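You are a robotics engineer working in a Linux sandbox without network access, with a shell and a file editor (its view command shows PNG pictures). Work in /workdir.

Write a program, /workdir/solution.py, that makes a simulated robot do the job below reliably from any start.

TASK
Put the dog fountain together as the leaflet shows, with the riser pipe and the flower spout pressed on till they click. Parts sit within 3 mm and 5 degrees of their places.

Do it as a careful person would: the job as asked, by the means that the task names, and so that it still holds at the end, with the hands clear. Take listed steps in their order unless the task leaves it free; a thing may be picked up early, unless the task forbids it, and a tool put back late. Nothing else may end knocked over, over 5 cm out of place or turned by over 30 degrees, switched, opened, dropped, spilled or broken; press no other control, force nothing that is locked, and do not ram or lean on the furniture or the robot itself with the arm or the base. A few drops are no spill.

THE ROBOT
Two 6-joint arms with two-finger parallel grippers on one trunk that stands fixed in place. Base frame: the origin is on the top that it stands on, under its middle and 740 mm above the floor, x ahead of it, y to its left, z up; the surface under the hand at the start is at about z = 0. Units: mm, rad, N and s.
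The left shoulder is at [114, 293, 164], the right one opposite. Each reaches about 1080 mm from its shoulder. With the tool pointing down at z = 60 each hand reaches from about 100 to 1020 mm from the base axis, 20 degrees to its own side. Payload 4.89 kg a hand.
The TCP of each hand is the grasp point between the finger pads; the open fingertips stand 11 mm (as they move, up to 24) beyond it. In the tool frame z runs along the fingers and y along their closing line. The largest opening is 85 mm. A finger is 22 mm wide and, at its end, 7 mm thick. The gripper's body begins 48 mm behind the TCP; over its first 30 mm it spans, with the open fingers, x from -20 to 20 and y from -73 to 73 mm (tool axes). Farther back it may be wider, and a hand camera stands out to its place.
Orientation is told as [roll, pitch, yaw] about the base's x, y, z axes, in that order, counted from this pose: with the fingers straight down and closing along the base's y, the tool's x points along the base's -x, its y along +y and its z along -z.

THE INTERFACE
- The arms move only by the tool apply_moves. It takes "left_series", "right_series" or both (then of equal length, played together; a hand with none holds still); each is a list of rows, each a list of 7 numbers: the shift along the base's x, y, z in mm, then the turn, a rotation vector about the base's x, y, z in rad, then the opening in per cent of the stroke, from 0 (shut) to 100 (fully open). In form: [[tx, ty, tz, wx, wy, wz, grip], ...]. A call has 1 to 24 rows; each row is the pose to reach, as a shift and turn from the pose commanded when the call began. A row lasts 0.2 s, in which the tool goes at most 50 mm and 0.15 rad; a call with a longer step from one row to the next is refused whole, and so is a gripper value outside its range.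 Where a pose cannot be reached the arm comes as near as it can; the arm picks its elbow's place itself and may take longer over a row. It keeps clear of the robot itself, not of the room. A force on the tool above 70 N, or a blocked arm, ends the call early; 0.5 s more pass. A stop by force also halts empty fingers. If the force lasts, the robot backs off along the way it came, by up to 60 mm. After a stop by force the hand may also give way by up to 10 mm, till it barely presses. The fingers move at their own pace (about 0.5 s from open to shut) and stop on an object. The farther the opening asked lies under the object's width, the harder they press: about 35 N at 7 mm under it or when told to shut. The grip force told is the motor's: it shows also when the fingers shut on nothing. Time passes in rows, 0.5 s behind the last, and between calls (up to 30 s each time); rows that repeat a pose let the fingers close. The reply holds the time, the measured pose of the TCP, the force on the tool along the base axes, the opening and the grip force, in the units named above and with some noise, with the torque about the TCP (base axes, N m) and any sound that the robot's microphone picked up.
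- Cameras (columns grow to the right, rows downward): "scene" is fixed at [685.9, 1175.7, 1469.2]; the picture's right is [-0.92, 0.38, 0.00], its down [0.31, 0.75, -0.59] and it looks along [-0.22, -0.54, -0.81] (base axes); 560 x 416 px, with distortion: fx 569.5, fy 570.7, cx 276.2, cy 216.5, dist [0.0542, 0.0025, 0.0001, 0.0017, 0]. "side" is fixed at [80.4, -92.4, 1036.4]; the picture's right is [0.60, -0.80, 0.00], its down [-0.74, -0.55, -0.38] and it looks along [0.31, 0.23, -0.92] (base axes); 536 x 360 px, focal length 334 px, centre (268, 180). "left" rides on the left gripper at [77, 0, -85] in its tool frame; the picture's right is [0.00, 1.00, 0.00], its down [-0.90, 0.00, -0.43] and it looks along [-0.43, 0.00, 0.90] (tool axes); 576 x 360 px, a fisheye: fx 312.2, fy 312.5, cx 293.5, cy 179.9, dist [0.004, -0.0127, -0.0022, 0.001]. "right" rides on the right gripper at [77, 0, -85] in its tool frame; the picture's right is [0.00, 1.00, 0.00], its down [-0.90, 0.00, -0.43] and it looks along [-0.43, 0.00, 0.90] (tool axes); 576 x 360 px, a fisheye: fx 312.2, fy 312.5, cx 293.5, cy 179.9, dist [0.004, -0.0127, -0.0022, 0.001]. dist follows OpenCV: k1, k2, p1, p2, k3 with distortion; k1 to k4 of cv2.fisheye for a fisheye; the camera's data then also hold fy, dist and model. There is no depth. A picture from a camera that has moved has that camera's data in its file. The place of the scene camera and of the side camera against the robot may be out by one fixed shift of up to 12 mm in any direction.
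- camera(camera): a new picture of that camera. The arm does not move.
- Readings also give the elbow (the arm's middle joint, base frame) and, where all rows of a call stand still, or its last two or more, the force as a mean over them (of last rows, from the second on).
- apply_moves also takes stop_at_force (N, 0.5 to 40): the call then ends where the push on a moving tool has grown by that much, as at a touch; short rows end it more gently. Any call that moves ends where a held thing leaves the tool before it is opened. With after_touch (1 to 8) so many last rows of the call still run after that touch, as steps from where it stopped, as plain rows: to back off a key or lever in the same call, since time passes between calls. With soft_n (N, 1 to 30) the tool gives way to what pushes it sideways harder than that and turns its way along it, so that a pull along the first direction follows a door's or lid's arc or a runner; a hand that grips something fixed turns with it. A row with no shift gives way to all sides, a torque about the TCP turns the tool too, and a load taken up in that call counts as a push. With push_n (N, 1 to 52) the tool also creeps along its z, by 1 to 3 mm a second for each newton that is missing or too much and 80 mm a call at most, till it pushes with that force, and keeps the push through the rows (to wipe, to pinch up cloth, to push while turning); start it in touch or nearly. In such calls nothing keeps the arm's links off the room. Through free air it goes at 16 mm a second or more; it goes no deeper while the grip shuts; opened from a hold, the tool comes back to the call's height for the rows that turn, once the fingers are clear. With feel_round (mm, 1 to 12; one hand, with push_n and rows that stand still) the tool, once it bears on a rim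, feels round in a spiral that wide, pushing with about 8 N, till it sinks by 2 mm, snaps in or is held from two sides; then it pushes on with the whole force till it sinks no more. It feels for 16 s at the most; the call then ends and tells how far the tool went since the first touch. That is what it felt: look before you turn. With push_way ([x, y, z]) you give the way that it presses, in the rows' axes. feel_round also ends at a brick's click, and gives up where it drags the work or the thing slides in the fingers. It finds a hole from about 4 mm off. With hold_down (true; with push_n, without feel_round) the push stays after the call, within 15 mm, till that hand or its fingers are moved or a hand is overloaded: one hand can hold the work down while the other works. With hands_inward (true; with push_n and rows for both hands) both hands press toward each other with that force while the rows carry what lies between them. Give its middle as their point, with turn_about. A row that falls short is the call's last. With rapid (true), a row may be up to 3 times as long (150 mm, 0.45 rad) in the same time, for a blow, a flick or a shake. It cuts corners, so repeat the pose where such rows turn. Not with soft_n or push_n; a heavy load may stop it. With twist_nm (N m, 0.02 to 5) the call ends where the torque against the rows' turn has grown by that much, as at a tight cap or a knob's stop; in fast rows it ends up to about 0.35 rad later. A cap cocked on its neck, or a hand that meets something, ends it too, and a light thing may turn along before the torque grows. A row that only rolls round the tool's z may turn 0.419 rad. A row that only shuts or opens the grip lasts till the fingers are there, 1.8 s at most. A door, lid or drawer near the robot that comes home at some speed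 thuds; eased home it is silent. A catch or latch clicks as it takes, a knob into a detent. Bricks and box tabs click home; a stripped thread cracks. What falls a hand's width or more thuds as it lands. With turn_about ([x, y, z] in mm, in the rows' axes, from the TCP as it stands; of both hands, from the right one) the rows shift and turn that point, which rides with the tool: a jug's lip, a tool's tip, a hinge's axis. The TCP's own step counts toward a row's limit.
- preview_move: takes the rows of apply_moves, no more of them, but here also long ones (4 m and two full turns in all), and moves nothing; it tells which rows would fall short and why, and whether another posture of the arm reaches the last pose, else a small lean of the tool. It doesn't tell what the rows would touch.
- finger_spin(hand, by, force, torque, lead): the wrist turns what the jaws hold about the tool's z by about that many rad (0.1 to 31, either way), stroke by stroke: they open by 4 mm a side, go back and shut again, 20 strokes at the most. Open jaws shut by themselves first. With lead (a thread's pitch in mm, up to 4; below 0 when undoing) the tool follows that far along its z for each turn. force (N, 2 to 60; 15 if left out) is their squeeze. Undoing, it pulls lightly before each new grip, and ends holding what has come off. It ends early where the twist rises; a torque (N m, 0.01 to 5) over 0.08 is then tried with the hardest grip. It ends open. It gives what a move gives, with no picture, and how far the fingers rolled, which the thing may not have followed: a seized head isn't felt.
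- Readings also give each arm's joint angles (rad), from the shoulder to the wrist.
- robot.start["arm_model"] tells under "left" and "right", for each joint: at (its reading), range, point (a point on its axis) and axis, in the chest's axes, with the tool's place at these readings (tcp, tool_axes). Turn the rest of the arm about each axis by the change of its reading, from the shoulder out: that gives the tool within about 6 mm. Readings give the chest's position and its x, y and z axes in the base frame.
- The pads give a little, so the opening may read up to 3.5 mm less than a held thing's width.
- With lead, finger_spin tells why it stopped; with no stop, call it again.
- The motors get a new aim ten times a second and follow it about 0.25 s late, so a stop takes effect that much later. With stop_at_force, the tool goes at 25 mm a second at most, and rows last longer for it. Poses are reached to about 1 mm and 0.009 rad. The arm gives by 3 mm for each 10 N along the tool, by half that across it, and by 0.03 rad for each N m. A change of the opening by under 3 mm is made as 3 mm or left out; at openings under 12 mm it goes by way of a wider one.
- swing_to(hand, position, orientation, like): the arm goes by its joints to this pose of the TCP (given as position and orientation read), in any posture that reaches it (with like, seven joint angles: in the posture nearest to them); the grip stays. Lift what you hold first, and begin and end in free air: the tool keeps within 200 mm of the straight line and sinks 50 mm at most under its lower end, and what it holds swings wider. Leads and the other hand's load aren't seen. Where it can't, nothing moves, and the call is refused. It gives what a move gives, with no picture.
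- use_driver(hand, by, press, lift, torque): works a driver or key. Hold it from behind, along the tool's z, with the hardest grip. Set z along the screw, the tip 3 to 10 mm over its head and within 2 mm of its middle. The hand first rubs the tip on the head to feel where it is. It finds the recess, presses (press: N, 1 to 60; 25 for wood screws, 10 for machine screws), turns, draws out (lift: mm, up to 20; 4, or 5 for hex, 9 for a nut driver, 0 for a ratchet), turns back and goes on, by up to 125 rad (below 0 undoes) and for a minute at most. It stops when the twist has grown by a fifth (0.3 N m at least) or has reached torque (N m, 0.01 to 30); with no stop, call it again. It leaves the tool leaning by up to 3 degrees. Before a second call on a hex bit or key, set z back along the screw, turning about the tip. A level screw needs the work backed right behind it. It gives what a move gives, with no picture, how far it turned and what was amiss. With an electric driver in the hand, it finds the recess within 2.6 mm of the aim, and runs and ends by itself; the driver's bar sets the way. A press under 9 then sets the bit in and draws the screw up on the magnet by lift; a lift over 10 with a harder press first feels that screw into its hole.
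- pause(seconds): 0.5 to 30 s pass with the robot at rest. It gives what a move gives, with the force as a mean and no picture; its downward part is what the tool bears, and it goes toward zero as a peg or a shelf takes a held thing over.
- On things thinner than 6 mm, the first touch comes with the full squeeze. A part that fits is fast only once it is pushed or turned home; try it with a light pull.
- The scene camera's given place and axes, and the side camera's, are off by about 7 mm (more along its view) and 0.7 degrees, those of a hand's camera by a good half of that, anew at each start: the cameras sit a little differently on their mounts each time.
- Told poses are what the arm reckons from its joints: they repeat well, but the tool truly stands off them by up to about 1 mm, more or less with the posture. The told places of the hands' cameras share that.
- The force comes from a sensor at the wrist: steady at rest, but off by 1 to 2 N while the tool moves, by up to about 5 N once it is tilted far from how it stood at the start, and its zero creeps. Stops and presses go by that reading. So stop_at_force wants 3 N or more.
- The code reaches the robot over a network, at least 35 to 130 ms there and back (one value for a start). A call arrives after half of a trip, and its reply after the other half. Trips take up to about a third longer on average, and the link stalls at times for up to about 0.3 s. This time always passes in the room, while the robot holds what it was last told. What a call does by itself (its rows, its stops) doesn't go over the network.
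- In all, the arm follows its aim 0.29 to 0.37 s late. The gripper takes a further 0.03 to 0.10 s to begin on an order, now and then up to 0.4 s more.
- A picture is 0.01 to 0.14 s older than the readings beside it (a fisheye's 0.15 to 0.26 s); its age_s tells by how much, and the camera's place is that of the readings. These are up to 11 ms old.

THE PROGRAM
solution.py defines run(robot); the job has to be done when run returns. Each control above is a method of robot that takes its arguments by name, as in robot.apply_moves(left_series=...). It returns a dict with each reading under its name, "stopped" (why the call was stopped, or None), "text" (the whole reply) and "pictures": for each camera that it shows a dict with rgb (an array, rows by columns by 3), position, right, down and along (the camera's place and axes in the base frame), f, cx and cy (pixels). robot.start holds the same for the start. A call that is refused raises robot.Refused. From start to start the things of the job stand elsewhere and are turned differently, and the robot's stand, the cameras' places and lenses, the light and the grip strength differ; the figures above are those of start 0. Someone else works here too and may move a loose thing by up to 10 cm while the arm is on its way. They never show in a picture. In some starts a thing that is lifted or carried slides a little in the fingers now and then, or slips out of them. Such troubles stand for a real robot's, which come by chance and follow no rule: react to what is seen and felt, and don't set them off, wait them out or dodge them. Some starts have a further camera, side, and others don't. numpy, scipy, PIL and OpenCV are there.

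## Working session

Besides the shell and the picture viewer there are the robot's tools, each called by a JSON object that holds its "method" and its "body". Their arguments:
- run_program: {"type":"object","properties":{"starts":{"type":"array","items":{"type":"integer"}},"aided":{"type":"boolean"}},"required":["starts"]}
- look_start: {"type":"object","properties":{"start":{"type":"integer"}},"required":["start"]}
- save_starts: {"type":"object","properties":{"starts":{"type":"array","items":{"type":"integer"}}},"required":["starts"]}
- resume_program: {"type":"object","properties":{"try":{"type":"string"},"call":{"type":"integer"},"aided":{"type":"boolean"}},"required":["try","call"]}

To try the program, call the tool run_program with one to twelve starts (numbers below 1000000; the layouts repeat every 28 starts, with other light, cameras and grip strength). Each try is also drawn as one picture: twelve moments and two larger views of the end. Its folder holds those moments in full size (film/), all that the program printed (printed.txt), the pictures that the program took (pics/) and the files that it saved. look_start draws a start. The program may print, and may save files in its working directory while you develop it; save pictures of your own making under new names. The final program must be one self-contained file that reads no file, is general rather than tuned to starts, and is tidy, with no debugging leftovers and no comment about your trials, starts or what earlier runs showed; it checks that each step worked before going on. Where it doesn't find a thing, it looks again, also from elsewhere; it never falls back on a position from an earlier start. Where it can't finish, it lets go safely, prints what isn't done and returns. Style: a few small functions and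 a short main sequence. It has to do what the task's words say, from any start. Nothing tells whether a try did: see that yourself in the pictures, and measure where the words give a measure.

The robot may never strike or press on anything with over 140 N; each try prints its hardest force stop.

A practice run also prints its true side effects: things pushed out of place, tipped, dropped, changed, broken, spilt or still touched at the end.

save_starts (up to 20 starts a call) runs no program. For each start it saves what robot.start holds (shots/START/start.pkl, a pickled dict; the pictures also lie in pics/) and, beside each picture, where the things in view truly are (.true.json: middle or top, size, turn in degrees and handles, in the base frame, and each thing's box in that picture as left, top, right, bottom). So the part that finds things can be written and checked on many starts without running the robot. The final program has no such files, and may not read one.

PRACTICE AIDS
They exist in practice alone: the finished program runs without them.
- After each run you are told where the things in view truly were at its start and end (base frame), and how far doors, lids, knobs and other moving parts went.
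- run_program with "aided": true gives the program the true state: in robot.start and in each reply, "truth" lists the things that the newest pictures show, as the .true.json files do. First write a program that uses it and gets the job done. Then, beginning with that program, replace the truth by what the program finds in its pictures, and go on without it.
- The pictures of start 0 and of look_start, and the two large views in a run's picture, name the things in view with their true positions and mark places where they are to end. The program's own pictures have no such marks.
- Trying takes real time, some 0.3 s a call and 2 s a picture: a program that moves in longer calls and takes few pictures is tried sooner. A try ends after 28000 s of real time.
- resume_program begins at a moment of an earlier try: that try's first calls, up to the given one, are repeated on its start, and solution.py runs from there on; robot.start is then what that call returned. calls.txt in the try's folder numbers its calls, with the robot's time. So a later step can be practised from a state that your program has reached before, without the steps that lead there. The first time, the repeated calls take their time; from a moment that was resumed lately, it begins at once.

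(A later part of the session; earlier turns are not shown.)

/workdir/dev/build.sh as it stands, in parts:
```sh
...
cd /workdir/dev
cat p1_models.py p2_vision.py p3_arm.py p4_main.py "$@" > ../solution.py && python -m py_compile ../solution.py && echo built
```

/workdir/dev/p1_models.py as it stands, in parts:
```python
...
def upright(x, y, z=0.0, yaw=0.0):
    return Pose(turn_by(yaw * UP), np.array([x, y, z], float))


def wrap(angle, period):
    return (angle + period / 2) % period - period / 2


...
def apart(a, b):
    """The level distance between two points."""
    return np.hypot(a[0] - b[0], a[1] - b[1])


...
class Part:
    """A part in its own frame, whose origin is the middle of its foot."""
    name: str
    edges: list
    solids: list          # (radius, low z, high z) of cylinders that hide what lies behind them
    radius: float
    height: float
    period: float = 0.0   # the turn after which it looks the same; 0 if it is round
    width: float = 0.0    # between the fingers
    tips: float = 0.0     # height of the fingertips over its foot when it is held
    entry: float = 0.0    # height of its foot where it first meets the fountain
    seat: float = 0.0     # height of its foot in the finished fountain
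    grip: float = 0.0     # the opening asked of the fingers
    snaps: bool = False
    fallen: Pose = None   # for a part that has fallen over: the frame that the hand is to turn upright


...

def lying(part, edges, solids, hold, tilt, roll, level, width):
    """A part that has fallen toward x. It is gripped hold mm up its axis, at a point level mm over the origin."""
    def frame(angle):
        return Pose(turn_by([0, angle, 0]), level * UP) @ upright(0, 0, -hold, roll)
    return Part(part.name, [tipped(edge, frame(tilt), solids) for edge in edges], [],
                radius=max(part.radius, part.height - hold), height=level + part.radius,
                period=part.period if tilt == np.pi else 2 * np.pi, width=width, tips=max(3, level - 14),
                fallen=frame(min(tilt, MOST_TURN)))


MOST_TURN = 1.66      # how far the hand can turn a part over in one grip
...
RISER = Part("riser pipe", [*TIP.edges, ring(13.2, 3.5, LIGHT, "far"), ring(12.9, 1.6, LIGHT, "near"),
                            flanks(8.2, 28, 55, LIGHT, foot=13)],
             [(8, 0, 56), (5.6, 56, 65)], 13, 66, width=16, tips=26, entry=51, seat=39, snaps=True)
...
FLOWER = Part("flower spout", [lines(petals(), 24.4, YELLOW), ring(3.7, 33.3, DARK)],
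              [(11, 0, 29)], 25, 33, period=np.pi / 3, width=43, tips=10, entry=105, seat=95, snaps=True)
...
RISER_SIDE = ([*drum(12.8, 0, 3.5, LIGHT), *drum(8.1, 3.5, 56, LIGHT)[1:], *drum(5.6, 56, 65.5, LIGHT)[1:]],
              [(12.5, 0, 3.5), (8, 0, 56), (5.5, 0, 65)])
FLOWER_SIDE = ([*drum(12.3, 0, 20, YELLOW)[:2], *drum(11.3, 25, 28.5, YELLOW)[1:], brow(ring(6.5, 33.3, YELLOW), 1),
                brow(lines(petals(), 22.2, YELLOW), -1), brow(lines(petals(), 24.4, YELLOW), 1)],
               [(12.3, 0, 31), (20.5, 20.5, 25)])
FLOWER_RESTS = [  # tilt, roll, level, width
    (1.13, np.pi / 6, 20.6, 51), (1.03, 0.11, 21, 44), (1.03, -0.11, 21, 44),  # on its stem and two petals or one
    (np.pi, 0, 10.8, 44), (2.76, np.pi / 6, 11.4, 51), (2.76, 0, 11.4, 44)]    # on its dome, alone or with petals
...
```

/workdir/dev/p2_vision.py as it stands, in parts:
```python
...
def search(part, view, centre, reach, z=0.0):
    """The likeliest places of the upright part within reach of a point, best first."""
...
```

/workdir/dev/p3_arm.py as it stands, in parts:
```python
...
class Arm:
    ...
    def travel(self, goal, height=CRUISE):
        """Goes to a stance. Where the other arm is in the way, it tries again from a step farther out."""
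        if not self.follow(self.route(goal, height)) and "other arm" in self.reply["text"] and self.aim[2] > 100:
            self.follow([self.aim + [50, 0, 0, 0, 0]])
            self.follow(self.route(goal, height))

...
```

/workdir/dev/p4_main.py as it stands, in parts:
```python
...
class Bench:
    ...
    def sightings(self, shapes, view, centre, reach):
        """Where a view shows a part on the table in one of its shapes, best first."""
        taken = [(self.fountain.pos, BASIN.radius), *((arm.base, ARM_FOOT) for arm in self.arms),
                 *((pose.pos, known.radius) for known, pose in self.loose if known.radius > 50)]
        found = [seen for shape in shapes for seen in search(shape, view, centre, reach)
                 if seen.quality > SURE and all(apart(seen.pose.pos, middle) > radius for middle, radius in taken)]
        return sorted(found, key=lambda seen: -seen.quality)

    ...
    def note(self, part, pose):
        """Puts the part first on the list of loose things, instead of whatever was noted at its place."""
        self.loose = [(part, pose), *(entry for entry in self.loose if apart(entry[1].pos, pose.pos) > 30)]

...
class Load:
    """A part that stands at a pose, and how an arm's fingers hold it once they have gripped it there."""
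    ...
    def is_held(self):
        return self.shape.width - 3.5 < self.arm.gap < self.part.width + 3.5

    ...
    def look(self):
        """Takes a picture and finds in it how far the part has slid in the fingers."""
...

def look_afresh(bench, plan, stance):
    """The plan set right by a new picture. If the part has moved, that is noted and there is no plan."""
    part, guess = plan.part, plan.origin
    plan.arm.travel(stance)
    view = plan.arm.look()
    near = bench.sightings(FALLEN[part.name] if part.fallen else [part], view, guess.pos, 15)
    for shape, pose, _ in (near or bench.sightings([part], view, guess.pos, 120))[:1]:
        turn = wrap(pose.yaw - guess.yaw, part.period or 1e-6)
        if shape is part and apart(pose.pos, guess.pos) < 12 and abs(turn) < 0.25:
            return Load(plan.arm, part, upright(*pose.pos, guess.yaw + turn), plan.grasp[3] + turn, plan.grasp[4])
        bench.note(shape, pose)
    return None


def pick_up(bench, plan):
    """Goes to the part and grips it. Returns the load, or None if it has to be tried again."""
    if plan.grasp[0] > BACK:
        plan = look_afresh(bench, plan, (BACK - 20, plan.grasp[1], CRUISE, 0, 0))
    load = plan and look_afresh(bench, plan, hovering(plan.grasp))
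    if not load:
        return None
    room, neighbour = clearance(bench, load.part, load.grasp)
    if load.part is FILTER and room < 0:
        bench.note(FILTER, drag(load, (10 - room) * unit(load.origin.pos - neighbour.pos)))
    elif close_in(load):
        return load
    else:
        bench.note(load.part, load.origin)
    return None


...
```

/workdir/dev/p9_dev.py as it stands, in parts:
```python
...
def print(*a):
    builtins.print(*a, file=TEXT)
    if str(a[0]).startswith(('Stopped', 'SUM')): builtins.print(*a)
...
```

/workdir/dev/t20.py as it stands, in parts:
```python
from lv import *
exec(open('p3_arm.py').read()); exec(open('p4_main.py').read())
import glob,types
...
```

```bash
cd /workdir/dev; cat > t29.py <<'E'
import sys,re
for l in open(f'/workdir/runs/{sys.argv[1]}/log.txt'):
    if 'look ' in l and ' at ' in l: print('\n'+re.sub(r'\s+',' ',l.split(' gap')[0]),re.findall(r'\], (-?\d+\.0, \d+),',l),end=' ')
    elif 'search' in l:
        m=re.search(r'\(\[(.*?)\], (.*?), (.*?)\)',l); print(f'{float(m[2]):.2f}/{m[3]}' if m else '-',end=' ')
    elif 'fit ' in l: print('FIT',re.search(r'q [\d.]+',l)[0],end=' ')
    elif '##' in l or 'touch' in l: print(l.strip()[-40:],end=' ')
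E
python t29.py 043_start60 | tail -14 | cut -c1-230; echo; python t29.py 043_start63 | grep ", 66'" | cut -c1-230; python t29.py 043_start64 | grep ", 173'" | grep -v "_run" | head -16 | cut -c1-230
```

```text
 [195] look 56 look_afresh right t=771.2 at [ 483.4 -200.3 102. -1.55 0.01] ['29.0, 158'] -1.11/0.46 2.40/0.37 1.64/0.38 0.54/0.61 -2.12/1.0 -1.56/1.0 ## pick_up failed ## stand_up 
 [197] look 57 _run right t=779.1 at [ 483.4 -200.2 164.9 -1.55 0. ] ['29.0, 158'] 
 [201] look 58 look_afresh right t=782.8 at [ 430.5 -199.8 164.6 -0. 0. ] ['29.0, 158'] -2.82/0.6 -2.54/0.68 2.86/0.4 0.61/0.44 -1.03/0.78 -1.55/1.0 ## pick_up failed ## stand_up 
 [202] look 59 _run right t=782.8 at [ 430.5 -199.8 164.6 -0. 0. ] ['29.0, 158'] 
 [205] look 60 look_afresh right t=782.8 at [ 430.5 -199.8 164.6 -0. 0. ] ['29.0, 158'] -2.83/0.64 -2.54/0.68 0.78/0.34 0.60/0.42 -1.03/0.78 -1.55/1.0 
 [207] look 61 look_afresh right t=799.4 at [ 483.6 -200.4 102.3 -1.54 0.01] ['29.0, 158'] -1.09/0.39 1.53/0.4 1.68/0.38 0.53/0.58 -2.12/1.0 -1.55/1.0 ## pick_up failed ## stand_up 
 [209] look 62 _run right t=806.8 at [ 483.6 -200.5 165.1 -1.54 0.01] ['29.0, 158'] 
 [213] look 63 look_afresh right t=810.5 at [ 430. -200.4 164.5 0. 0.01] ['29.0, 158'] -2.81/0.64 -2.54/0.7 2.86/0.44 0.61/0.4 -1.02/0.82 -1.55/0.98 ## pick_up failed ## stand_up 
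 [214] look 64 _run right t=810.5 at [ 430. -200.4 164.5 0. 0.01] ['29.0, 158'] 
 [217] look 65 look_afresh right t=810.5 at [ 430. -200.4 164.5 0. 0.01] ['29.0, 158'] -2.80/0.64 -2.56/0.72 -0.66/0.38 0.62/0.49 -1.03/0.82 -1.55/0.98 
 [219] look 66 look_afresh right t=827.0 at [ 483. -200.6 101.7 -1.55 0.01] ['29.0, 158'] -1.12/0.44 2.40/0.37 1.65/0.38 0.54/0.58 -2.12/1.0 -1.55/1.0 ## pick_up failed ## stand_up 
 [221] look 67 _run right t=834.4 at [ 482.9 -200.5 165.4 -1.55 0.01] ['29.0, 158'] 
 [225] look 68 look_afresh right t=838.1 at [ 430.3 -200.3 165. -0. 0.01] ['29.0, 158'] -2.85/0.61 -2.52/0.7 2.87/0.47 0.61/0.44 -1.02/0.82 -1.55/1.0 ## pick_up failed ## stand_up 
 [226] look 69 _run right t=838.1 at [ 430.3 -200.3 165. -0. 0.01] ['29.0, 158'] 

 [115] look 36 _run right t=327.8 at [ 419.6 -295.6 164.7 -1.56 0.01] ['13.0, 66'] 
 [119] look 37 look_afresh right t=332.8 at [ 419.6 -310.1 101.8 0.52 0.01] ['13.0, 66'] 0.79/0.3 0.79/0.3 ## pick_up failed 
 [122] look 38 last_seen left t=342.1 at [299.6 59.5 320.3 -0. 0.45] ['13.0, 66'] 0.84/0.33 -1.35/0.48 -0.81/0.49 -0.53/0.42 0.38/0.36 -2.14/0.42 -2.62/0.44 
 [125] look 39 last_seen right t=378.6 at [299.9 -59.4 320.1 0.01 0.45] ['13.0, 66'] 0.45/0.44 2.90/0.58 2.88/0.54 2.91/0.55 0.82/0.5 2.70/0.47 1.78/0.45 
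 [128] look 40 last_seen left t=414.1 at [470. 315. 319.6 -0. 0.45] ['13.0, 66'] 0.18/0.39 2.92/0.47 0.62/0.43 0.65/0.38 0.76/0.4 -1.32/0.57 -0.72/0.44 
 [131] look 41 last_seen right t=448.6 at [ 470.6 -314.8 319.8 0.01 0.45] ['13.0, 66'] 0.79/0.42 -1.34/0.91 -1.19/0.62 -1.08/0.62 0.33/0.33 -1.00/0.41 -0.65/0.48 
 [135] look 42 look_afresh right t=482.6 at [ 427.2 -300.9 102.4 -1.33 0. ] ['13.0, 66'] -1.34/0.84 -1.30/0.86 -1.38/0.88 0.05/0.33 -2.53/0.27 0.65/0.36 ## pick_up failed ## stand_up 
 [137] look 43 _run right t=490.3 at [ 427.3 -301.1 165. -1.33 0. ] ['13.0, 66'] 
 [141] look 44 look_afresh right t=492.2 at [ 426.1 -300.7 101.5 -1.38 0. ] ['13.0, 66'] -1.34/0.91 -1.31/0.84 -1.39/0.86 0.75/0.39 1.03/0.35 0.77/0.38 ## pick_up failed ## stand_up 
 [143] look 45 _run right t=499.5 at [ 426. -300.5 165.3 -1.38 0. ] ['13.0, 66'] 
 [147] look 46 look_afresh right t=501.4 at [ 426.7 -300.4 101.7 -1.34 0. ] ['13.0, 66'] -1.33/0.84 -1.30/0.78 -1.39/0.88 0.75/0.3 0.22/0.3 0.79/0.36 ## pick_up failed ## stand_up 
 [149] look 47 _run right t=508.5 at [ 427. -300.4 165.2 -1.33 0. ] ['13.0, 66'] 
 [153] look 48 look_afresh right t=510.5 at [ 426. -299.7 101.8 -1.38 0. ] ['13.0, 66'] -1.34/0.89 -1.31/0.83 -1.38/0.89 0.76/0.35 -2.85/0.33 0.75/0.36 ## pick_up failed ## stand_up 
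 [155] look 49 _run right t=518.5 at [ 425.9 -300.3 164.9 -1.38 0. ] ['13.0, 66'] 
 [159] look 50 look_afresh right t=520.4 at [ 426.7 -300. 101.7 -1.33 0.01] ['13.0, 66'] -1.32/0.84 -1.30/0.83 -1.38/0.82 0.75/0.35 1.03/0.35 2.80/0.35 
 [162] look 51 close_in right t=531.5 at [ 426.9 -300.3 27. -1.32 0.01] ['13.0, 66'] FIT q 0.82 'stopped in row 11 (right hand): touch'] ## set_down 
 [171] look 52 look_afresh right t=546.0 at [ 419.9 -319.3 101.9 -1.56 0.68] ['-1.0, 66'] -1.59/0.96 -1.48/0.62 -1.73/0.58 0.28/0.33 -0.01/0.3 2.26/0.33 
 [174] look 53 close_in right t=557.1 at [ 419.4 -319.8 29.3 -1.59 0.68] ['-1.0, 66'] FIT q 0.91 'stopped in row 11 (right hand): touch'] ## set_down ## stand_up 
 [68] look 22 look_afresh right t=133.6 at [ 385.4 -250.1 102.3 -0. 0. ] ['-75.0, 173'] 0.35/0.14 0.85/0.38 ## pick_up failed 
 [70] look 23 last_seen left t=88.9 at [369.9 459.9 319.6 -0. 0.45] ['-75.0, 173'] 0.56/0.31 1.39/0.49 -0.40/0.49 0.92/0.46 0.54/0.35 -2.27/0.39 -2.89/0.39 
 [71] look 24 last_seen right t=139.3 at [ 369.7 -460. 320. -0. 0.45] ['-75.0, 173'] 0.03/0.33 -1.57/0.43 -2.86/0.43 -1.18/0.41 0.88/0.41 -1.48/0.5 -2.02/0.48 
 [73] look 25 last_seen left t=202.3 at [430.1 169.6 319.8 -0. 0.45] ['-75.0, 173'] 0.40/0.35 2.96/0.37 -2.95/0.4 2.60/0.41 0.66/0.43 -2.33/0.39 -1.68/0.4 
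 [76] look 26 last_seen right t=238.1 at [ 430. -170.1 319.9 -0. 0.45] ['-75.0, 173'] 0.80/0.78 
 [80] look 27 look_afresh right t=244.9 at [ 368.3 -167.6 101.7 -1.3 0. ] ['-75.0, 173'] 0.48/0.34 0.48/0.34 ## pick_up failed 
 [83] look 28 last_seen left t=254.5 at [299.8 59.8 319.6 -0. 0.45] ['-75.0, 173'] 0.81/0.9 
 [88] look 29 look_afresh right t=264.7 at [ 364. -161.2 102.4 -1.29 0. ] ['-75.0, 173'] 0.49/0.36 0.49/0.36 ## pick_up failed 
 [90] look 30 last_seen right t=271.6 at [299.6 -60.3 320. -0. 0.45] ['-75.0, 173'] 0.78/0.66 2.49/0.7 2.69/0.61 2.02/0.7 0.76/0.74 -0.78/0.72 -0.23/0.72 
 [94] look 31 look_afresh right t=305.8 at [ 368.1 -169.1 101.5 -1.33 0. ] ['-75.0, 173'] 2.17/0.53 1.75/0.48 1.96/0.52 0.80/0.73 -1.84/0.67 -1.29/0.69 'stopped in row 14 (right hand): touch'] ## pick_up failed ## stand_up 
 [105] look 33 look_afresh right t=326.6 at [ 367.5 -168.4 102.2 -1.29 0. ] ['-75.0, 173'] 0.77/0.38 1.78/0.52 2.56/0.42 0.80/0.73 -0.73/0.58 -1.28/0.67 'stopped in row 14 (right hand): touch'] ## pick_up failed ## stand_up 
 [116] look 35 look_afresh right t=346.7 at [ 368.2 -167.9 102.1 -1.29 0. ] ['-75.0, 173'] 0.79/0.33 1.75/0.41 1.94/0.4 0.80/0.7 -1.85/0.64 -1.29/0.67 0.80/0.7 ## pick_up failed ## stand_up 
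 [121] look 37 last_seen left t=364.4 at [470. 314.8 320.4 -0. 0.45] ['-75.0, 173'] 0.71/0.39 0.07/0.44 -3.14/0.51 -3.08/0.49 0.71/0.45 -1.77/0.49 1.70/0.38 
 [124] look 38 last_seen right t=399.0 at [ 470.6 -314.3 319.9 0. 0.45] ['-75.0, 173'] 0.80/0.82 
 [128] look 39 look_afresh right t=405.8 at [ 370.2 -172.1 102. -1.3 -0. ] ['-75.0, 173'] 0.48/0.31 0.48/0.31 ## pick_up failed 
 [131] look 40 last_seen left t=416.1 at [469.6 -0.4 319.7 -0. 0.45] ['-75.0, 173'] 0.80/0.57 1.39/0.83 1.60/0.64 1.00/0.79 0.80/0.75 -1.74/0.67 -2.34/0.69 
```

```bash
cd /workdir/dev; python - <<'E'
p='p1_models.py'; s=open(p).read()
s=s.replace('''    tips: float = 0.0 ''','''    slack: float = 3.5    # how much less than that the opening may read
    tips: float = 0.0 ''',1)
s=s.replace("def lying(part, edges, solids, hold, tilt, roll, level, width):","def lying(part, edges, solids, hold, tilt, roll, level, **grip):")
s=s.replace("2 * np.pi, width=width, tips=max(3, level - 14),\n                fallen=frame(min(tilt, MOST_TURN)))","2 * np.pi, tips=max(3, level - 14),\n                fallen=frame(min(tilt, MOST_TURN)), **grip)")
i=s.index('FLOWER_RESTS = [')
s=s[:i]+'''FLOWER_RESTS = [(1.13, np.pi / 6, 20.6), (1.03, 0.11, 21), (1.03, -0.11, 21),  # on its stem and two petals or one
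                (np.pi, 0, 10.8), (2.76, np.pi / 6, 11.4), (2.76, 0, 11.4)]    # on its dome, alone or with petals
FALLEN = {RISER.name: [lying(RISER, *RISER_SIDE, 30, 1.66, 0, 10, width=16)],
          FLOWER.name: [lying(FLOWER, *FLOWER_SIDE, 22.5, *rest, width=50, slack=11) for rest in FLOWER_RESTS]}
'''
open(p,'w').write(s)
p='p4_main.py'; s=open(p).read()
s=s.replace("self.shape.width - 3.5 < self.arm.gap","self.shape.width - self.shape.slack < self.arm.gap")
s=s.replace('''    near = bench.sightings(FALLEN[part.name] if part.fallen else [part], view, guess.pos, 15)
    for shape, pose, _ in (near or bench.sightings([part], view, guess.pos, 120))[:1]:
''','''    searches = ([part], 15), (FALLEN.get(part.name, []), 25), ([part], 120)
    for shape, pose, _ in islice(chain.from_iterable(bench.sightings(shapes, view, guess.pos, reach) for shapes, reach in searches), 1):
''')
a=s.index('def look_afresh'); b=s.index('def pick_up')
s=s[:a]+'''def look_afresh(bench, plan, stance):
    """The plan set right by a new picture. If the part has moved, that is noted and there is no plan."""
    part, guess = plan.part, plan.origin
    plan.arm.travel(stance)
    view = plan.arm.look()
    for shapes, reach in (([part], 15), (FALLEN.get(part.name, []), 25), ([part], 120)):
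        for shape, pose, _ in bench.sightings(shapes, view, guess.pos, reach):
            turn = wrap(pose.yaw - guess.yaw, part.period or 1e-6)
            if shape is part and apart(pose.pos, guess.pos) < 12 and abs(turn) < 0.25:
                return Load(plan.arm, part, upright(*pose.pos, guess.yaw + turn), plan.grasp[3] + turn, plan.grasp[4])
            bench.note(shape, pose)
            return None
    return None


'''+s[b:]
open(p,'w').write(s)
E
grep -n -B3 "MOVED fountain" ../runs/043_start63/log.txt | cut -c1-200; grep -n "mount" ../runs/043_start63/log.txt | cut -c1-200;  grep -n -B3 "MOVED fountain" ../runs/04[02]_start56/log.txt | cut -c1-200; grep -c "MOVED fountain" ../runs/0[1-4]*/log.txt | grep -v ":0"; grep -h "MOVED fountain" ../runs/0[1-4]*/log.txt
```

```text
9- [9] look 3 calibrate right t=18.1 at [253.6 171.8 174.8  -1.3  -0. ] gap 85.3 
10- [11] look 4 calibrate right t=21.6 at [304.   71.9 190.3   0.    0.4] gap 85.3 
11- [13] look 5 calibrate right t=23.7 at [273.1 142.1 105.2  -0.    0. ] gap 85.3 
12:   !! MOVED fountain basin [259.0, 144.0, 39.0] [163.0, 131.0, 39.0] 0
15:   mount [ 1.79  0.26 10.38 -3.44  3.26  5.56] [258.65 143.09   0.  ] [0.78, 1.0, 0.98, 0.99, 0.1, 0.07, 0.05] [([163.0, 131.0, 39.0], -96.0, 0, [0.0, 78.0])]
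33:   mount [ 1.64  0.6  10.25 -2.75  3.79  4.83] [163.29 129.97   0.  ] [0.91, 0.97, 0.89, 0.95, 0.88, 0.99, 0.97] [([163.0, 131.0, 39.0], -96.0, 0, [0.0, 78.0])]
47:   mount [-2.79  0.85  6.06  2.14 -1.96  5.08] [162.28 130.77   0.  ] [0.78, 0.98, 0.96, 1.0, 0.82, 0.99, 0.98] [([163.0, 131.0, 39.0], -96.0, 0, [0.0, 78.0])]
../runs/040_start56/log.txt-9- [9] look 3 calibrate right t=16.4 at [303.1 178.8 174.8  -1.3  -0. ] gap 85.1 
../runs/040_start56/log.txt-10- [11] look 4 calibrate right t=19.8 at [352.9  78.4 190.2   0.    0.4] gap 85.1 
../runs/040_start56/log.txt-11- [13] look 5 calibrate right t=21.6 at [322.2 148.4 105.6   0.   -0. ] gap 85.1 
../runs/040_start56/log.txt:12:   !! MOVED fountain basin [298.0, 142.0, 39.0] [224.0, 159.0, 39.0] 0
--
../runs/042_start56/log.txt-9- [9] look 3 calibrate right t=16.2 at [302.4  178.9  174.3   -1.3   -0.01] gap 85.1 
../runs/042_start56/log.txt-10- [11] look 4 calibrate right t=19.6 at [352.8  78.7 190.4  -0.    0.4] gap 85.1 
../runs/042_start56/log.txt-11- [13] look 5 calibrate right t=21.3 at [322.2 148.4 105.    0.    0. ] gap 85.1 
../runs/042_start56/log.txt:12:   !! MOVED fountain basin [298.0, 142.0, 39.0] [208.0, 135.0, 39.0] 0
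../runs/019_start7/log.txt:1
../runs/023_start18/log.txt:1
../runs/023_start20/log.txt:2
../runs/024_start33/log.txt:1
../runs/029_start36/log.txt:1
../runs/035_start44/log.txt:1
../runs/040_start56/log.txt:1
../runs/042_start56/log.txt:1
../runs/043_start63/log.txt:1
   !! MOVED fountain basin [259.0, 144.0, 39.0] [186.0, 144.0, 39.0] 0
   !! MOVED fountain basin [257.0, 132.0, 39.0] [235.0, 181.0, 39.0] 0
   !! MOVED fountain basin [296.0, 102.0, 39.0] [209.0, 103.0, 39.0] 0
   !! MOVED fountain basin [209.0, 103.0, 39.0] [201.0, 103.0, 39.0] 0
   !! MOVED fountain basin [296.0, 143.0, 39.0] [288.0, 149.0, 39.0] 0
   !! MOVED fountain basin [293.0, 145.0, 39.0] [213.0, 165.0, 39.0] 0
   !! MOVED fountain basin [300.0, 137.0, 39.0] [300.0, 134.0, 39.0] 0
   !! MOVED fountain basin [298.0, 142.0, 39.0] [224.0, 159.0, 39.0] 0
   !! MOVED fountain basin [298.0, 142.0, 39.0] [208.0, 135.0, 39.0] 0
   !! MOVED fountain basin [259.0, 144.0, 39.0] [163.0, 131.0, 39.0] 0
```

```bash
cd /workdir/dev; ls; cat build.sh; wc -l p*.py; cat p4_main.py
```

```text
ba.py
ba2.py
ba3.py
build.sh
ev.py
exp1.py
exp2.py
fshape.py
geo.py
lib0.py
lv.py
mkx.py
mont.py
p1_models.py
p2_vision.py
p3_arm.py
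p4_main.py
p4_old.txt
p4_old2.txt
p9_dev.py
r2.py
rect.py
rz.py
slides.py
st.pkl
st2.pkl
t10.py
t11.py
t12.py
t13.py
t14.py
t15.py
t16.py
t17.py
t18.py
t19.py
t2.py
t20.py
t21.py
t22.py
t23.py
t24.py
t25.py
t26.py
t27.py
t28.py
t29.py
t3.py
t4.py
t5.py
t6.py
t7.py
t8.py
t9.py
th.py
tv.py
v23
v29
v40
x1.py
x_harness.py
xa.txt
xb.txt
xc.txt
xd.txt
xe.txt
xf.txt
z.py
#!/bin/bash
cd /workdir/dev
cat p1_models.py p2_vision.py p3_arm.py p4_main.py "$@" > ../solution.py && python -m py_compile ../solution.py && echo built
  241 p1_models.py
  222 p2_vision.py
  135 p3_arm.py
  528 p4_main.py
   99 p9_dev.py
 1225 total


# ---------------------------------------------------------------- finding

SURE = 0.72                              # the quality of a sighting that can be trusted
BASIN_AREA = (300, 0), (170, 500)        # middle and half extent of the table top that both arms reach
ARM_FOOT = 120.0                         # radius of the room that an arm's base takes
STRIP = (280, 230)                       # half extent of what one picture from a lookout shows well
CALIBRATION = [(0, 0, 175, 0, 0), (0, 30, 175, -1.3, 0), (50, -70, 190, 0, 0.4), (20, 0, 105, 0, 0),
               (0, 70, 175, 0, 0), (0, -30, 175, 1.3, 0)]


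class Stuck(Exception):
    """A step that cannot be finished."""


class Bench:
    """The two arms and what is known of the table."""

    def __init__(self, robot):
        self.arms = [Arm(robot, side) for side in ("left", "right")]
        self.fountain = None  # where the basin stands
        self.loose = []       # (part, pose) of the parts last seen on the table
        self.done = []        # the parts that are in place
        self.tour = deque((arm, arm.lookouts()[index]) for index in range(len(LOOKOUTS)) for arm in self.arms)

    def use(self, arm):
        """Gets the other arm out of this one's way."""
        for other in self.arms:
            if other is not arm:
                other.travel(other.lookouts()[0])
        return arm

    def sightings(self, shapes, view, centre, reach):
        """Where a view shows a part on the table in one of its shapes, best first."""
        taken = [(self.fountain.pos, BASIN.radius), *((arm.base, ARM_FOOT) for arm in self.arms),
                 *((pose.pos, known.radius) for known, pose in self.loose if known.radius > 50)]
        found = [seen for shape in shapes for seen in search(shape, view, centre, reach)
                 if seen.quality > SURE and all(apart(seen.pose.pos, middle) > radius for middle, radius in taken)]
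        return sorted(found, key=lambda seen: -seen.quality)

    def noted(self, part):
        return [index for index, (known, _) in enumerate(self.loose) if known.name == part.name]

    def misses(self, part):
        return sum(step.name == part.name for step in STEPS[len(self.done):]) > len(self.noted(part))

    def note(self, part, pose):
        """Puts the part first on the list of loose things, instead of whatever was noted at its place."""
        self.loose = [(part, pose), *(entry for entry in self.loose if apart(entry[1].pos, pose.pos) > 30)]

    def survey(self, part, views):
        """Notes the best sightings of a part, standing or else fallen, in the strips of the table under the views."""
        for shapes in ([part], FALLEN.get(part.name, [])):
            found = [seen for view in views if self.misses(part)
                     for seen in self.sightings(shapes, view, (350, view.tool.pos[1]), STRIP)]
            for shape, pose, _ in sorted(found, key=lambda seen: -seen.quality):
                if self.misses(part) and all(apart(pose.pos, known.pos) > 30 for _, known in self.loose):
                    self.loose.append((shape, pose))

    def last_seen(self, part):
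        """Takes the part's shape and pose off the list of loose things, looking over the table for it if need be."""
        for _ in range(len(self.tour)):
            if not self.noted(part):
                arm, stance = self.tour[0]
                self.tour.rotate(-1)
                self.use(arm).travel(stance)
                self.survey(part, [arm.look()])
        if not self.noted(part):
            raise Stuck(f"the {part.name} was not found")
        return self.loose.pop(self.noted(part)[0])

    def open_place(self, arm):
        """The place on an arm's side of the table with the most room round it."""
        def room(place):
            return min(apart(place, pose.pos) - thing.radius - 2 * thing.height
                       for thing, pose in [*self.loose, (BASIN, self.fountain)])
        return max(product((360, 420), (400, 470, 540) if arm.base[1] > 0 else (-170, -240, -310)), key=room)


def spot_basin(view):
    """Roughly where a camera that is not yet calibrated sees the basin, or None."""
    found = [seen for z in (-14, -7, 0, 7, 14) for seen in search(BASIN, view, *BASIN_AREA, z) if seen.quality > 0.58]
    return upright(*max(found, key=lambda seen: seen.quality).pose.pos[:2]) if found else None


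def calibrate(bench, arm):
    """Finds the basin and, from views all round it, how the arm's camera sits. Returns views of the table."""
    bench.use(arm).travel(arm.lookouts()[0])
    overviews = [arm.look()]
    for stance in 2 * arm.lookouts()[1:]:
        arm.travel(stance)
        overviews.append(arm.look())
        guess, views = spot_basin(overviews[-1]), []
        if not guess:
            continue
        for offset in CALIBRATION:
            arm.travel(np.add(offset, [*guess.pos[:2], 0, 0, 0]), 0)
            views.append(arm.look())
        mount, basin = fit_mount([overviews[-1], *views], guess)
        if min(quality(BASIN, basin, view) for view in views) > SURE:
            arm.mount, bench.fountain = mount, basin
            for view in overviews:
                view.mount = mount
            return overviews
    raise Stuck("the basin was not found")


# ---------------------------------------------------------------- picking up

HOVER = 65.0   # over the grasp, where the camera looks right at the part
CARRY = 125.0  # height of a carried part's foot: over the basin and the riser in it
BACK = 450.0   # the hand goes farther out, toward the leaflet, only to a part that it has seen from near by


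class Dropped(Exception):
    """The part has left the fingers."""


def grasp_stance(part, pose, yaw, lean):
    """Where the pads meet the part's middle, with their lowest corner at the part's height for the tips."""
    along = hand_rot(yaw, lean)[:, 2]
    contact = pose([0, 0, part.tips + 11 * np.sin(abs(lean)) + 6 * np.cos(lean)])
    return np.array([*(contact - (finger_reach(part.width) - 6) * along), yaw, lean])


def hovering(stance):
    """Over a stance, with the open fingers above the basin's rim."""
    return raised(stance, max(HOVER, BASIN.height + 24 - stance[2]))


def open_for(part):
    return min(OPEN, part.width + (7 if part is PLATE else 14))


class Load:
    """A part that stands at a pose, and how an arm's fingers hold it once they have gripped it there."""

    def __init__(self, arm, part, pose, yaw, lean):
        self.arm, self.part = arm, part
        self.shape = HELD.get(part, part)
        self.origin = pose if part.period else upright(*pose.pos, yaw)
        self.grasp = grasp_stance(part, pose, yaw, lean)
        self.held = self.as_gripped = hand_pose(self.grasp).inverse() @ self.origin

    @property
    def pose(self):
        return self.arm.tool @ self.held

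    @property
    def sidestep(self):
        """The shift from where the part stood to where it can go up and down without brushing the arm's base."""
        return np.array([max(0, ARM_FOOT + self.part.radius - apart(self.origin.pos, self.arm.base)), 0, 0])

    def stance_at(self, place, yaw):
        """The stance with this yaw that holds the part upright with its foot at a place."""
        lean = np.arctan2(self.held.rot[0, 2], -self.held.rot[2, 2])
        return np.array([*(place - hand_rot(yaw, lean) @ self.held.pos), yaw, lean])

    def stance_for(self, target, handy):
        """The stance, with its yaw near a handy one, that brings the part to a target pose."""
        turn = target.yaw - (hand_pose(self.stance_at(target.pos, handy)) @ self.held).yaw
        return self.stance_at(target.pos, handy + wrap(turn, self.part.period or 1e-6))

    def is_held(self):
        return self.shape.width - self.shape.slack < self.arm.gap < self.part.width + 3.5

    def grip(self):
        """Shuts the fingers. Tells whether they hold the part."""
        self.arm.set_fingers(self.shape.grip)
        self.held = self.as_gripped = self.arm.tool.inverse() @ self.origin
        return self.is_held()

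    def check_grip(self):
        if "left the tool" in str(self.arm.reply["stopped"]) or not self.is_held():
            raise Dropped

    def carry(self, path):
        arrived = self.arm.follow(path)
        self.check_grip()
        if not arrived:
            raise Stuck(f"the way of the {self.part.name} is blocked")

    def look(self):
        """Takes a picture and finds in it how far the part has slid in the fingers."""
        view = self.arm.look()
        gripped, now, axes = view.tool @ self.as_gripped, self.pose, view.tool.rot @ DOWN
        play, windows = (WIDE_IN_FINGERS, (6, 4, 3, 2)) if self.part.radius > 50 else (IN_FINGERS, (3, 2))
        fits = [fit(self.shape, gripped.nudged([0, aside, slide, 0, 0, 0], axes), view, play, axes, windows)
                for aside in (0, -1.3, 1.3) for slide in range(-16, 13, 2)]
        best = max(fits, key=lambda seen: seen.quality - 0.008 * abs(seen.pose.pos[2] - now.pos[2]))
        print("      in hand", best.pose.pos - gripped.pos, round(best.quality, 2))
        if best.quality > 0.5:
            self.held = view.tool.inverse() @ best.pose
        view.screens = [(self.pose, [(0.8 * self.part.radius, 0, self.part.height / 2), *self.part.solids])]
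        return view

    def let_go(self):
        self.arm.set_fingers(max(self.arm.opening, self.part.width + 7))
        self.arm.follow([hovering(self.arm.aim)])
        self.arm.set_fingers(OPEN)


def clearance(bench, part, grasp):
    """The least level distance between the open fingers and a thing that reaches up to them, and its place."""
    shares = np.mgrid[0:1:3j, 0:1:3j, 0:1:3j].reshape(3, -1).T
    points = hand_pose(grasp)(np.concatenate([low + shares * (high - low) for low, high in finger_boxes(open_for(part), 0)]))
    gaps = [(apart(point, pose.pos) - thing.radius, pose) for thing, pose in [*bench.loose, (BASIN, bench.fountain)]
            for point in points[points[:, 2] < thing.height + 3]]
    return min(gaps, key=lambda gap: gap[0], default=(np.inf, None))


def best_yaws(bench, arm, part, pose):
    """The three handiest yaws for a grasp that keep the fingers clear of the part's neighbours."""
    def cost(yaw):
        room, _ = clearance(bench, part, grasp_stance(part, pose, yaw, 0))
        return abs(yaw - arm.handy_yaw(pose.pos)) + max(0, 12 - room) / 4

    leeway = [-0.7, -0.35, 0, 0.35, 0.7] if part is PLATE else [0]  # the fingers pass between the pockets
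    yaws = np.add.outer(pose.yaw + min(part.period or 0.3, np.pi) * np.arange(-6, 7), leeway).ravel()
    return sorted(yaws[np.abs(yaws) < 2], key=cost)[:3]


def plan_grasp(bench, part):
    """The grasp with the least lean with which the nearer arm, or else the other, reaches part and seat."""
    part, pose = bench.last_seen(part)
    for arm in sorted(bench.arms, key=lambda arm: apart(arm.base, pose.pos)):
        bench.use(arm)
        for lean, yaw in product((0, 0.12, 0.24, 0.36, 0.48, 0.58), best_yaws(bench, arm, part, pose)):
            plan = Load(arm, part, pose, yaw, lean)
            if arm.reaches(plan.grasp) and arm.reaches(plan.stance_for(*planned_seat(bench, plan))):
                return plan
    return None


def drag(load, way):
    """Slides a flat part over the table with the fingertips on its top. Returns its new pose."""
    arm, yaw = load.arm, wrap(np.arctan2(way[1], way[0]), np.pi)
    top = np.r_[load.origin([0, 0, load.part.height + finger_reach(14)]), yaw, 0]
    arm.opening = 14
    arm.follow([raised(top, HOVER), raised(top, 12)])
    arm.creep(raised(top, -3), 4)
    arm.follow([arm.aim + np.r_[way, 0, 0]], speed=5, push_n=6)
    arm.follow([raised(arm.aim, HOVER)])
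    return Pose(load.origin.rot, load.origin.pos + way)


def close_in(load):
    """Goes down round the part, makes sure that it is still there and grips it. Tells whether it is held."""
    arm = load.arm
    arm.opening = open_for(load.part)
    arm.follow([raised(load.grasp, 45)])
    if arm.creep(load.grasp):
        there = fit(load.part, load.origin, arm.look())
        if there.quality > 0.4 and apart(there.pose.pos, load.origin.pos) < 2.5 and load.grip():
            return True
    load.let_go()
    return False


def look_afresh(bench, plan, stance):
    """The plan set right by a new picture. If the part has moved, that is noted and there is no plan."""
    part, guess = plan.part, plan.origin
    plan.arm.travel(stance)
    view = plan.arm.look()
    for shapes, reach in (([part], 15), (FALLEN.get(part.name, []), 25), ([part], 120)):
        for shape, pose, _ in bench.sightings(shapes, view, guess.pos, reach):
            turn = wrap(pose.yaw - guess.yaw, part.period or 1e-6)
            if shape is part and apart(pose.pos, guess.pos) < 12 and abs(turn) < 0.25:
                return Load(plan.arm, part, upright(*pose.pos, guess.yaw + turn), plan.grasp[3] + turn, plan.grasp[4])
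            bench.note(shape, pose)
            return None
    return None


def pick_up(bench, plan):
    """Goes to the part and grips it. Returns the load, or None if it has to be tried again."""
    if plan.grasp[0] > BACK:
        plan = look_afresh(bench, plan, (BACK - 20, plan.grasp[1], CRUISE, 0, 0))
    load = plan and look_afresh(bench, plan, hovering(plan.grasp))
    if not load:
        return None
    room, neighbour = clearance(bench, load.part, load.grasp)
    if load.part is FILTER and room < 0:
        bench.note(FILTER, drag(load, (10 - room) * unit(load.origin.pos - neighbour.pos)))
    elif close_in(load):
        return load
    else:
        bench.note(load.part, load.origin)
    return None


def set_down(load, place, yaw):
    """Sets the part on the table and lets go. Returns its pose there."""
    arm, down = load.arm, load.stance_at(place, yaw)
    arm.follow([raised(arm.aim, 50)])
    arm.travel(raised(down, 30), down[2] + CARRY)
    arm.creep(raised(down, -3))
    pose = upright(*place, load.pose.yaw)
    load.let_go()
    return pose


def stand_up(bench, part, plan):
    """Lays a fallen part down in the open, takes it again with a leaning hand and turns it toward its foot."""
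    shape, load = plan.part, pick_up(bench, plan)
    if load:
        place, yaw = planned_seat(bench, load)
        heading = wrap(set_down(load, place.pos, yaw).yaw - yaw, shape.period)
        lean = shape.fallen.tilt * (0.6 if np.cos(heading) > 0 else -0.4)
        load = pick_up(bench, Load(plan.arm, shape, upright(*place.pos, yaw + heading), yaw, lean))
    if load:
        load.held = load.held @ shape.fallen
        bench.note(part, set_down(load, place.pos, yaw))


# ---------------------------------------------------------------- putting in

def sight_fountain(bench, view):
    """Finds the middle of the fountain afresh. Returns how far it has moved, or None if it is not seen."""
    mark = DISH if DISH in bench.done else RIM
    for reach in (10, 120):
        for seen in search(mark, view, bench.fountain.pos, reach, mark.seat)[:1]:
            if seen.quality > 0.6:
                before, bench.fountain = bench.fountain, upright(*seen.pose.pos[:2])
                return apart(before.pos, bench.fountain.pos)
    return None


def planned_seat(bench, load):
    """Where the part is to go, and a handy yaw for the hand there: the pockets lie to the left and right."""
    if load.part.fallen:
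        yaw = np.copysign(np.pi / 2, load.arm.base[1])
        return upright(*bench.open_place(load.arm), 0, yaw + load.origin.yaw - load.grasp[3]), yaw
    if load.part is not FILTER:
        return bench.fountain @ upright(0, 0, load.part.seat, np.pi / 2), load.arm.handy_yaw(bench.fountain.pos)
    yaw = np.pi / 2 if bench.done[-1] is PLATE else -np.pi / 2
    return bench.fountain @ upright(0, 0, FILTER.seat, yaw) @ upright(-POCKET_OFFSET, 0), yaw


def sight_seat(bench, plan, view):
    """The part's seat as the view shows it, or None."""
    part, (seat, _) = plan.part, planned_seat(bench, plan)
    if part is FILTER:
        plate = best_turn(POCKET, upright(*bench.fountain.pos[:2], PLATE.seat, seat.yaw), view, np.pi, IN_BASIN)
        plate = fit(POCKET, plate.pose, view, windows=(2.5, 2, 2))
        walls = fit(WALLS, plate.pose, view, ALONG_POCKET, plate.pose.rot, (2.5, 2))
        return walls.pose @ upright(-POCKET_OFFSET, 0, FILTER.seat - PLATE.seat) if plate.quality > SURE else None
    mark = AIMED_AT[part]
    for seen in search(mark, view, seat.pos, 5, mark.seat):
        if seen.quality > 0.5 and apart(seen.pose.pos, seat.pos) < 5:
            return upright(*seen.pose.pos[:2], part.seat, seat.yaw)
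    return None


def find_seat(bench, plan):
    """Looks at the seat with the hand still empty, and from where it looks at the part, so that errors cancel."""
    arm = plan.arm
    arm.opening = OPEN
    for ahead, higher in ((0, 0), (0, 0), (30, 20), (0, 0), (40, 90), (0, 0), (-15, 20)):
        arm.travel(plan.stance_for(*planned_seat(bench, plan)) + [ahead, 0, HOVER + higher, 0, 0])
        view = arm.look()
        moved = sight_fountain(bench, view)
        seat = sight_seat(bench, plan, view) if moved is not None and moved < 15 else None
        if seat:
            return seat
    raise Stuck(f"the place for the {plan.part.name} was not found")


def bring_over(bench, load, seat):
    """Carries the part to just over its seat, unless the fountain has moved. Tells whether it is there."""
    arm, part = load.arm, load.part
    _, handy = planned_seat(bench, load)
    aside, inward = 135 if part.radius > 50 else 0, -np.copysign(1, bench.fountain.pos[1])
    clear = arm.aim + np.r_[load.sidestep, 0, 0]
    load.carry([raised(arm.aim, 18), raised(clear, 22), raised(clear, 88)])
    for further, higher in ((0, 0), (30, 30), (60, 80)):
        over = load.stance_at(bench.fountain([0, inward * (aside + further), CARRY + higher]), handy)
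        load.carry(arm.route(over, over[2]))
        moved = sight_fountain(bench, load.look())
        if moved is not None:
            break
    if moved is None or moved > 6:
        return False
    ready = raised(load.stance_for(seat, handy), part.entry - part.seat + 12)
    load.carry([np.r_[ready[:2], arm.aim[2], ready[3:]], ready])
    load.look()
    load.carry([raised(load.stance_for(seat, handy), part.entry - part.seat + 6)])
    return True


def is_down(load):
    """Whether the part has reached its seat. Where the hand is too high for that, the part may have slid in it."""
    load.check_grip()
    print("   stopped over the seat by", round(load.pose.pos[2] - load.part.seat, 2), load.pose.pos)
    if load.pose.pos[2] - load.part.seat > 3.5 and not load.arm.heard_snap:
        load.look()
    return load.pose.pos[2] - load.part.seat <= 3.5 or load.arm.heard_snap


def lower_in(load, seat):
    """Lowers the part onto its seat and presses it till it clicks, if it is to. Tells whether it is home."""
    arm = load.arm
    arm.heard_snap = False
    for reach in (3, 5):
        arm.creep(raised(load.stance_for(seat, arm.aim[3]), -3.5))
        if is_down(load):
            break
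        arm.play([arm.aim] * 2, push_n=9, feel_round=reach, push_way=[0, 0, -1])
        if is_down(load):
            break
        load.carry([raised(load.stance_for(seat, arm.aim[3]), load.pose.pos[2] - load.part.seat + 5)])
    else:
        return False
    for force in (15, 25, 35):
        if load.part.snaps and not arm.heard_snap:
            arm.creep(raised(arm.aim, -12), force)
    return arm.heard_snap or not load.part.snaps


def swirl(arm, seated, stages):
    """Circles over the stance for a seated sleeve. Each stage is an opening, a radius and the height to end at."""
    angles = np.linspace(0, 6 * np.pi, 19)
    circles = np.c_[np.cos(angles), np.sin(angles), np.zeros((19, 3))]
    for opening, radius, height in stages:
        arm.set_fingers(opening)
        path = np.linspace(arm.aim, raised(seated, height), 19)
        arm.follow([*(path + radius * circles)[1:], path[-1]], speed=2)


def slip_on(load, seat):
    """Sets the squeezed sleeve on top of the pump, and lets it spring round between fingers that guide it down."""
    seated = load.stance_for(seat, load.arm.aim[3])
    load.arm.creep(raised(seated, SLEEVE.height), 4)
    load.check_grip()
    seated[2] = SLEEVE.seat + load.grasp[2]
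    swirl(load.arm, seated, [(48, 0, 15), (53, 3, 10), (57.5, 1.5, 6)])
    return True


def nudge(load, seat, yaw):
    """Rights a sleeve that hangs cocked on the pump, by lifting its low side."""
    arm, seated = load.arm, grasp_stance(SLEEVE, seat, yaw, 0)
    arm.opening = OPEN
    arm.follow([raised(seated, 60), raised(seated, 30)])
    if arm.creep(seated):
        swirl(arm, seated, [(64, 0, 4), (60.5, 0, 8), (57, 2, 1)])
    load.let_go()


def is_seated(arm, part, seat):
    """Whether the part is seen lying level on its seat, from where the hand is or from a little way off."""
    shape = SUNK.get(part, part)
    for shift in ([0, 0, 0, 0, 0], [25, 0, 25, 0, 0]):
        arm.follow([arm.aim + shift])
        view = arm.look()
        for guess in (seat, *(seen.pose for seen in search(shape, view, seat.pos, 5, part.seat)[:1])):
            seen = fit(shape, guess, view, ON_SEAT)
            print("   check", seen.pose.pos - seat.pos, round(seen.quality, 2))
            if seen.quality > 0.6 and apart(seen.pose.pos, seat.pos) < 5 and abs(seen.pose.pos[2] - part.seat) < 3:
                return True
    return False


def take_out(load, seat):
    """Grips a part again that does not lie right on its seat."""
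    arm = load.arm
    down = load.stance_for(seat, arm.aim[3])
    arm.opening = open_for(load.part) + 8 * (load.part is SLEEVE)
    arm.follow([raised(down, HOVER), raised(down, 45)])
    arm.creep(down)
    arm.set_fingers(load.shape.grip)
    load.check_grip()


def put_in(bench, load, seat):
    """Sets the part in and lets go. Tells whether it sits there; if it does not, it is in the hand."""
    if not (bring_over(bench, load, seat) and (slip_on if load.part is SLEEVE else lower_in)(load, seat)):
        return False
    load.let_go()
    nudges = [load.arm.aim[3] + np.pi / 4 * turn for turn in (2, 0, 2, 0, 1, -1) if load.part is SLEEVE]
    while not is_seated(load.arm, load.part, seat):
        if load.part.snaps:
            raise Stuck(f"the {load.part.name} has clicked but is not seen in its place")
        if not nudges:
            take_out(load, seat)
            return False
        nudge(load, seat, nudges.pop(0))
    return True


def install(bench, part):
    for _ in range(12):
        plan = plan_grasp(bench, part)
        if plan and plan.part.fallen:
            stand_up(bench, part, plan)
            continue
        seat = plan and find_seat(bench, plan)
        load = plan and pick_up(bench, plan)
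        if not load:
            continue
        try:
            if put_in(bench, load, seat):
                bench.done.append(part)
                return
        except Dropped:
            bench.note(part, upright(*load.pose.pos[:2], 0, load.pose.yaw))
            load.let_go()
            load.arm.look()
        finally:
            if load.is_held():
                bench.note(part, set_down(load, load.origin.pos + load.sidestep, load.grasp[3]))
    raise Stuck(f"the {part.name} could not be put in")


def run(robot):
    bench = Bench(robot)
    try:
        for arm in bench.arms:
            arm.travel(arm.lookouts()[0], 340)
        views = [view for arm in reversed(bench.arms) for view in calibrate(bench, arm)]
        for part in sorted(set(STEPS), key=lambda part: -part.radius):
            bench.survey(part, views)
        for part in STEPS:
            install(bench, part)
    except Stuck as trouble:
        print(f"Stopped, since {trouble}. Not done:", ", ".join(part.name for part in STEPS[len(bench.done):]))
    bench.use(None)
```

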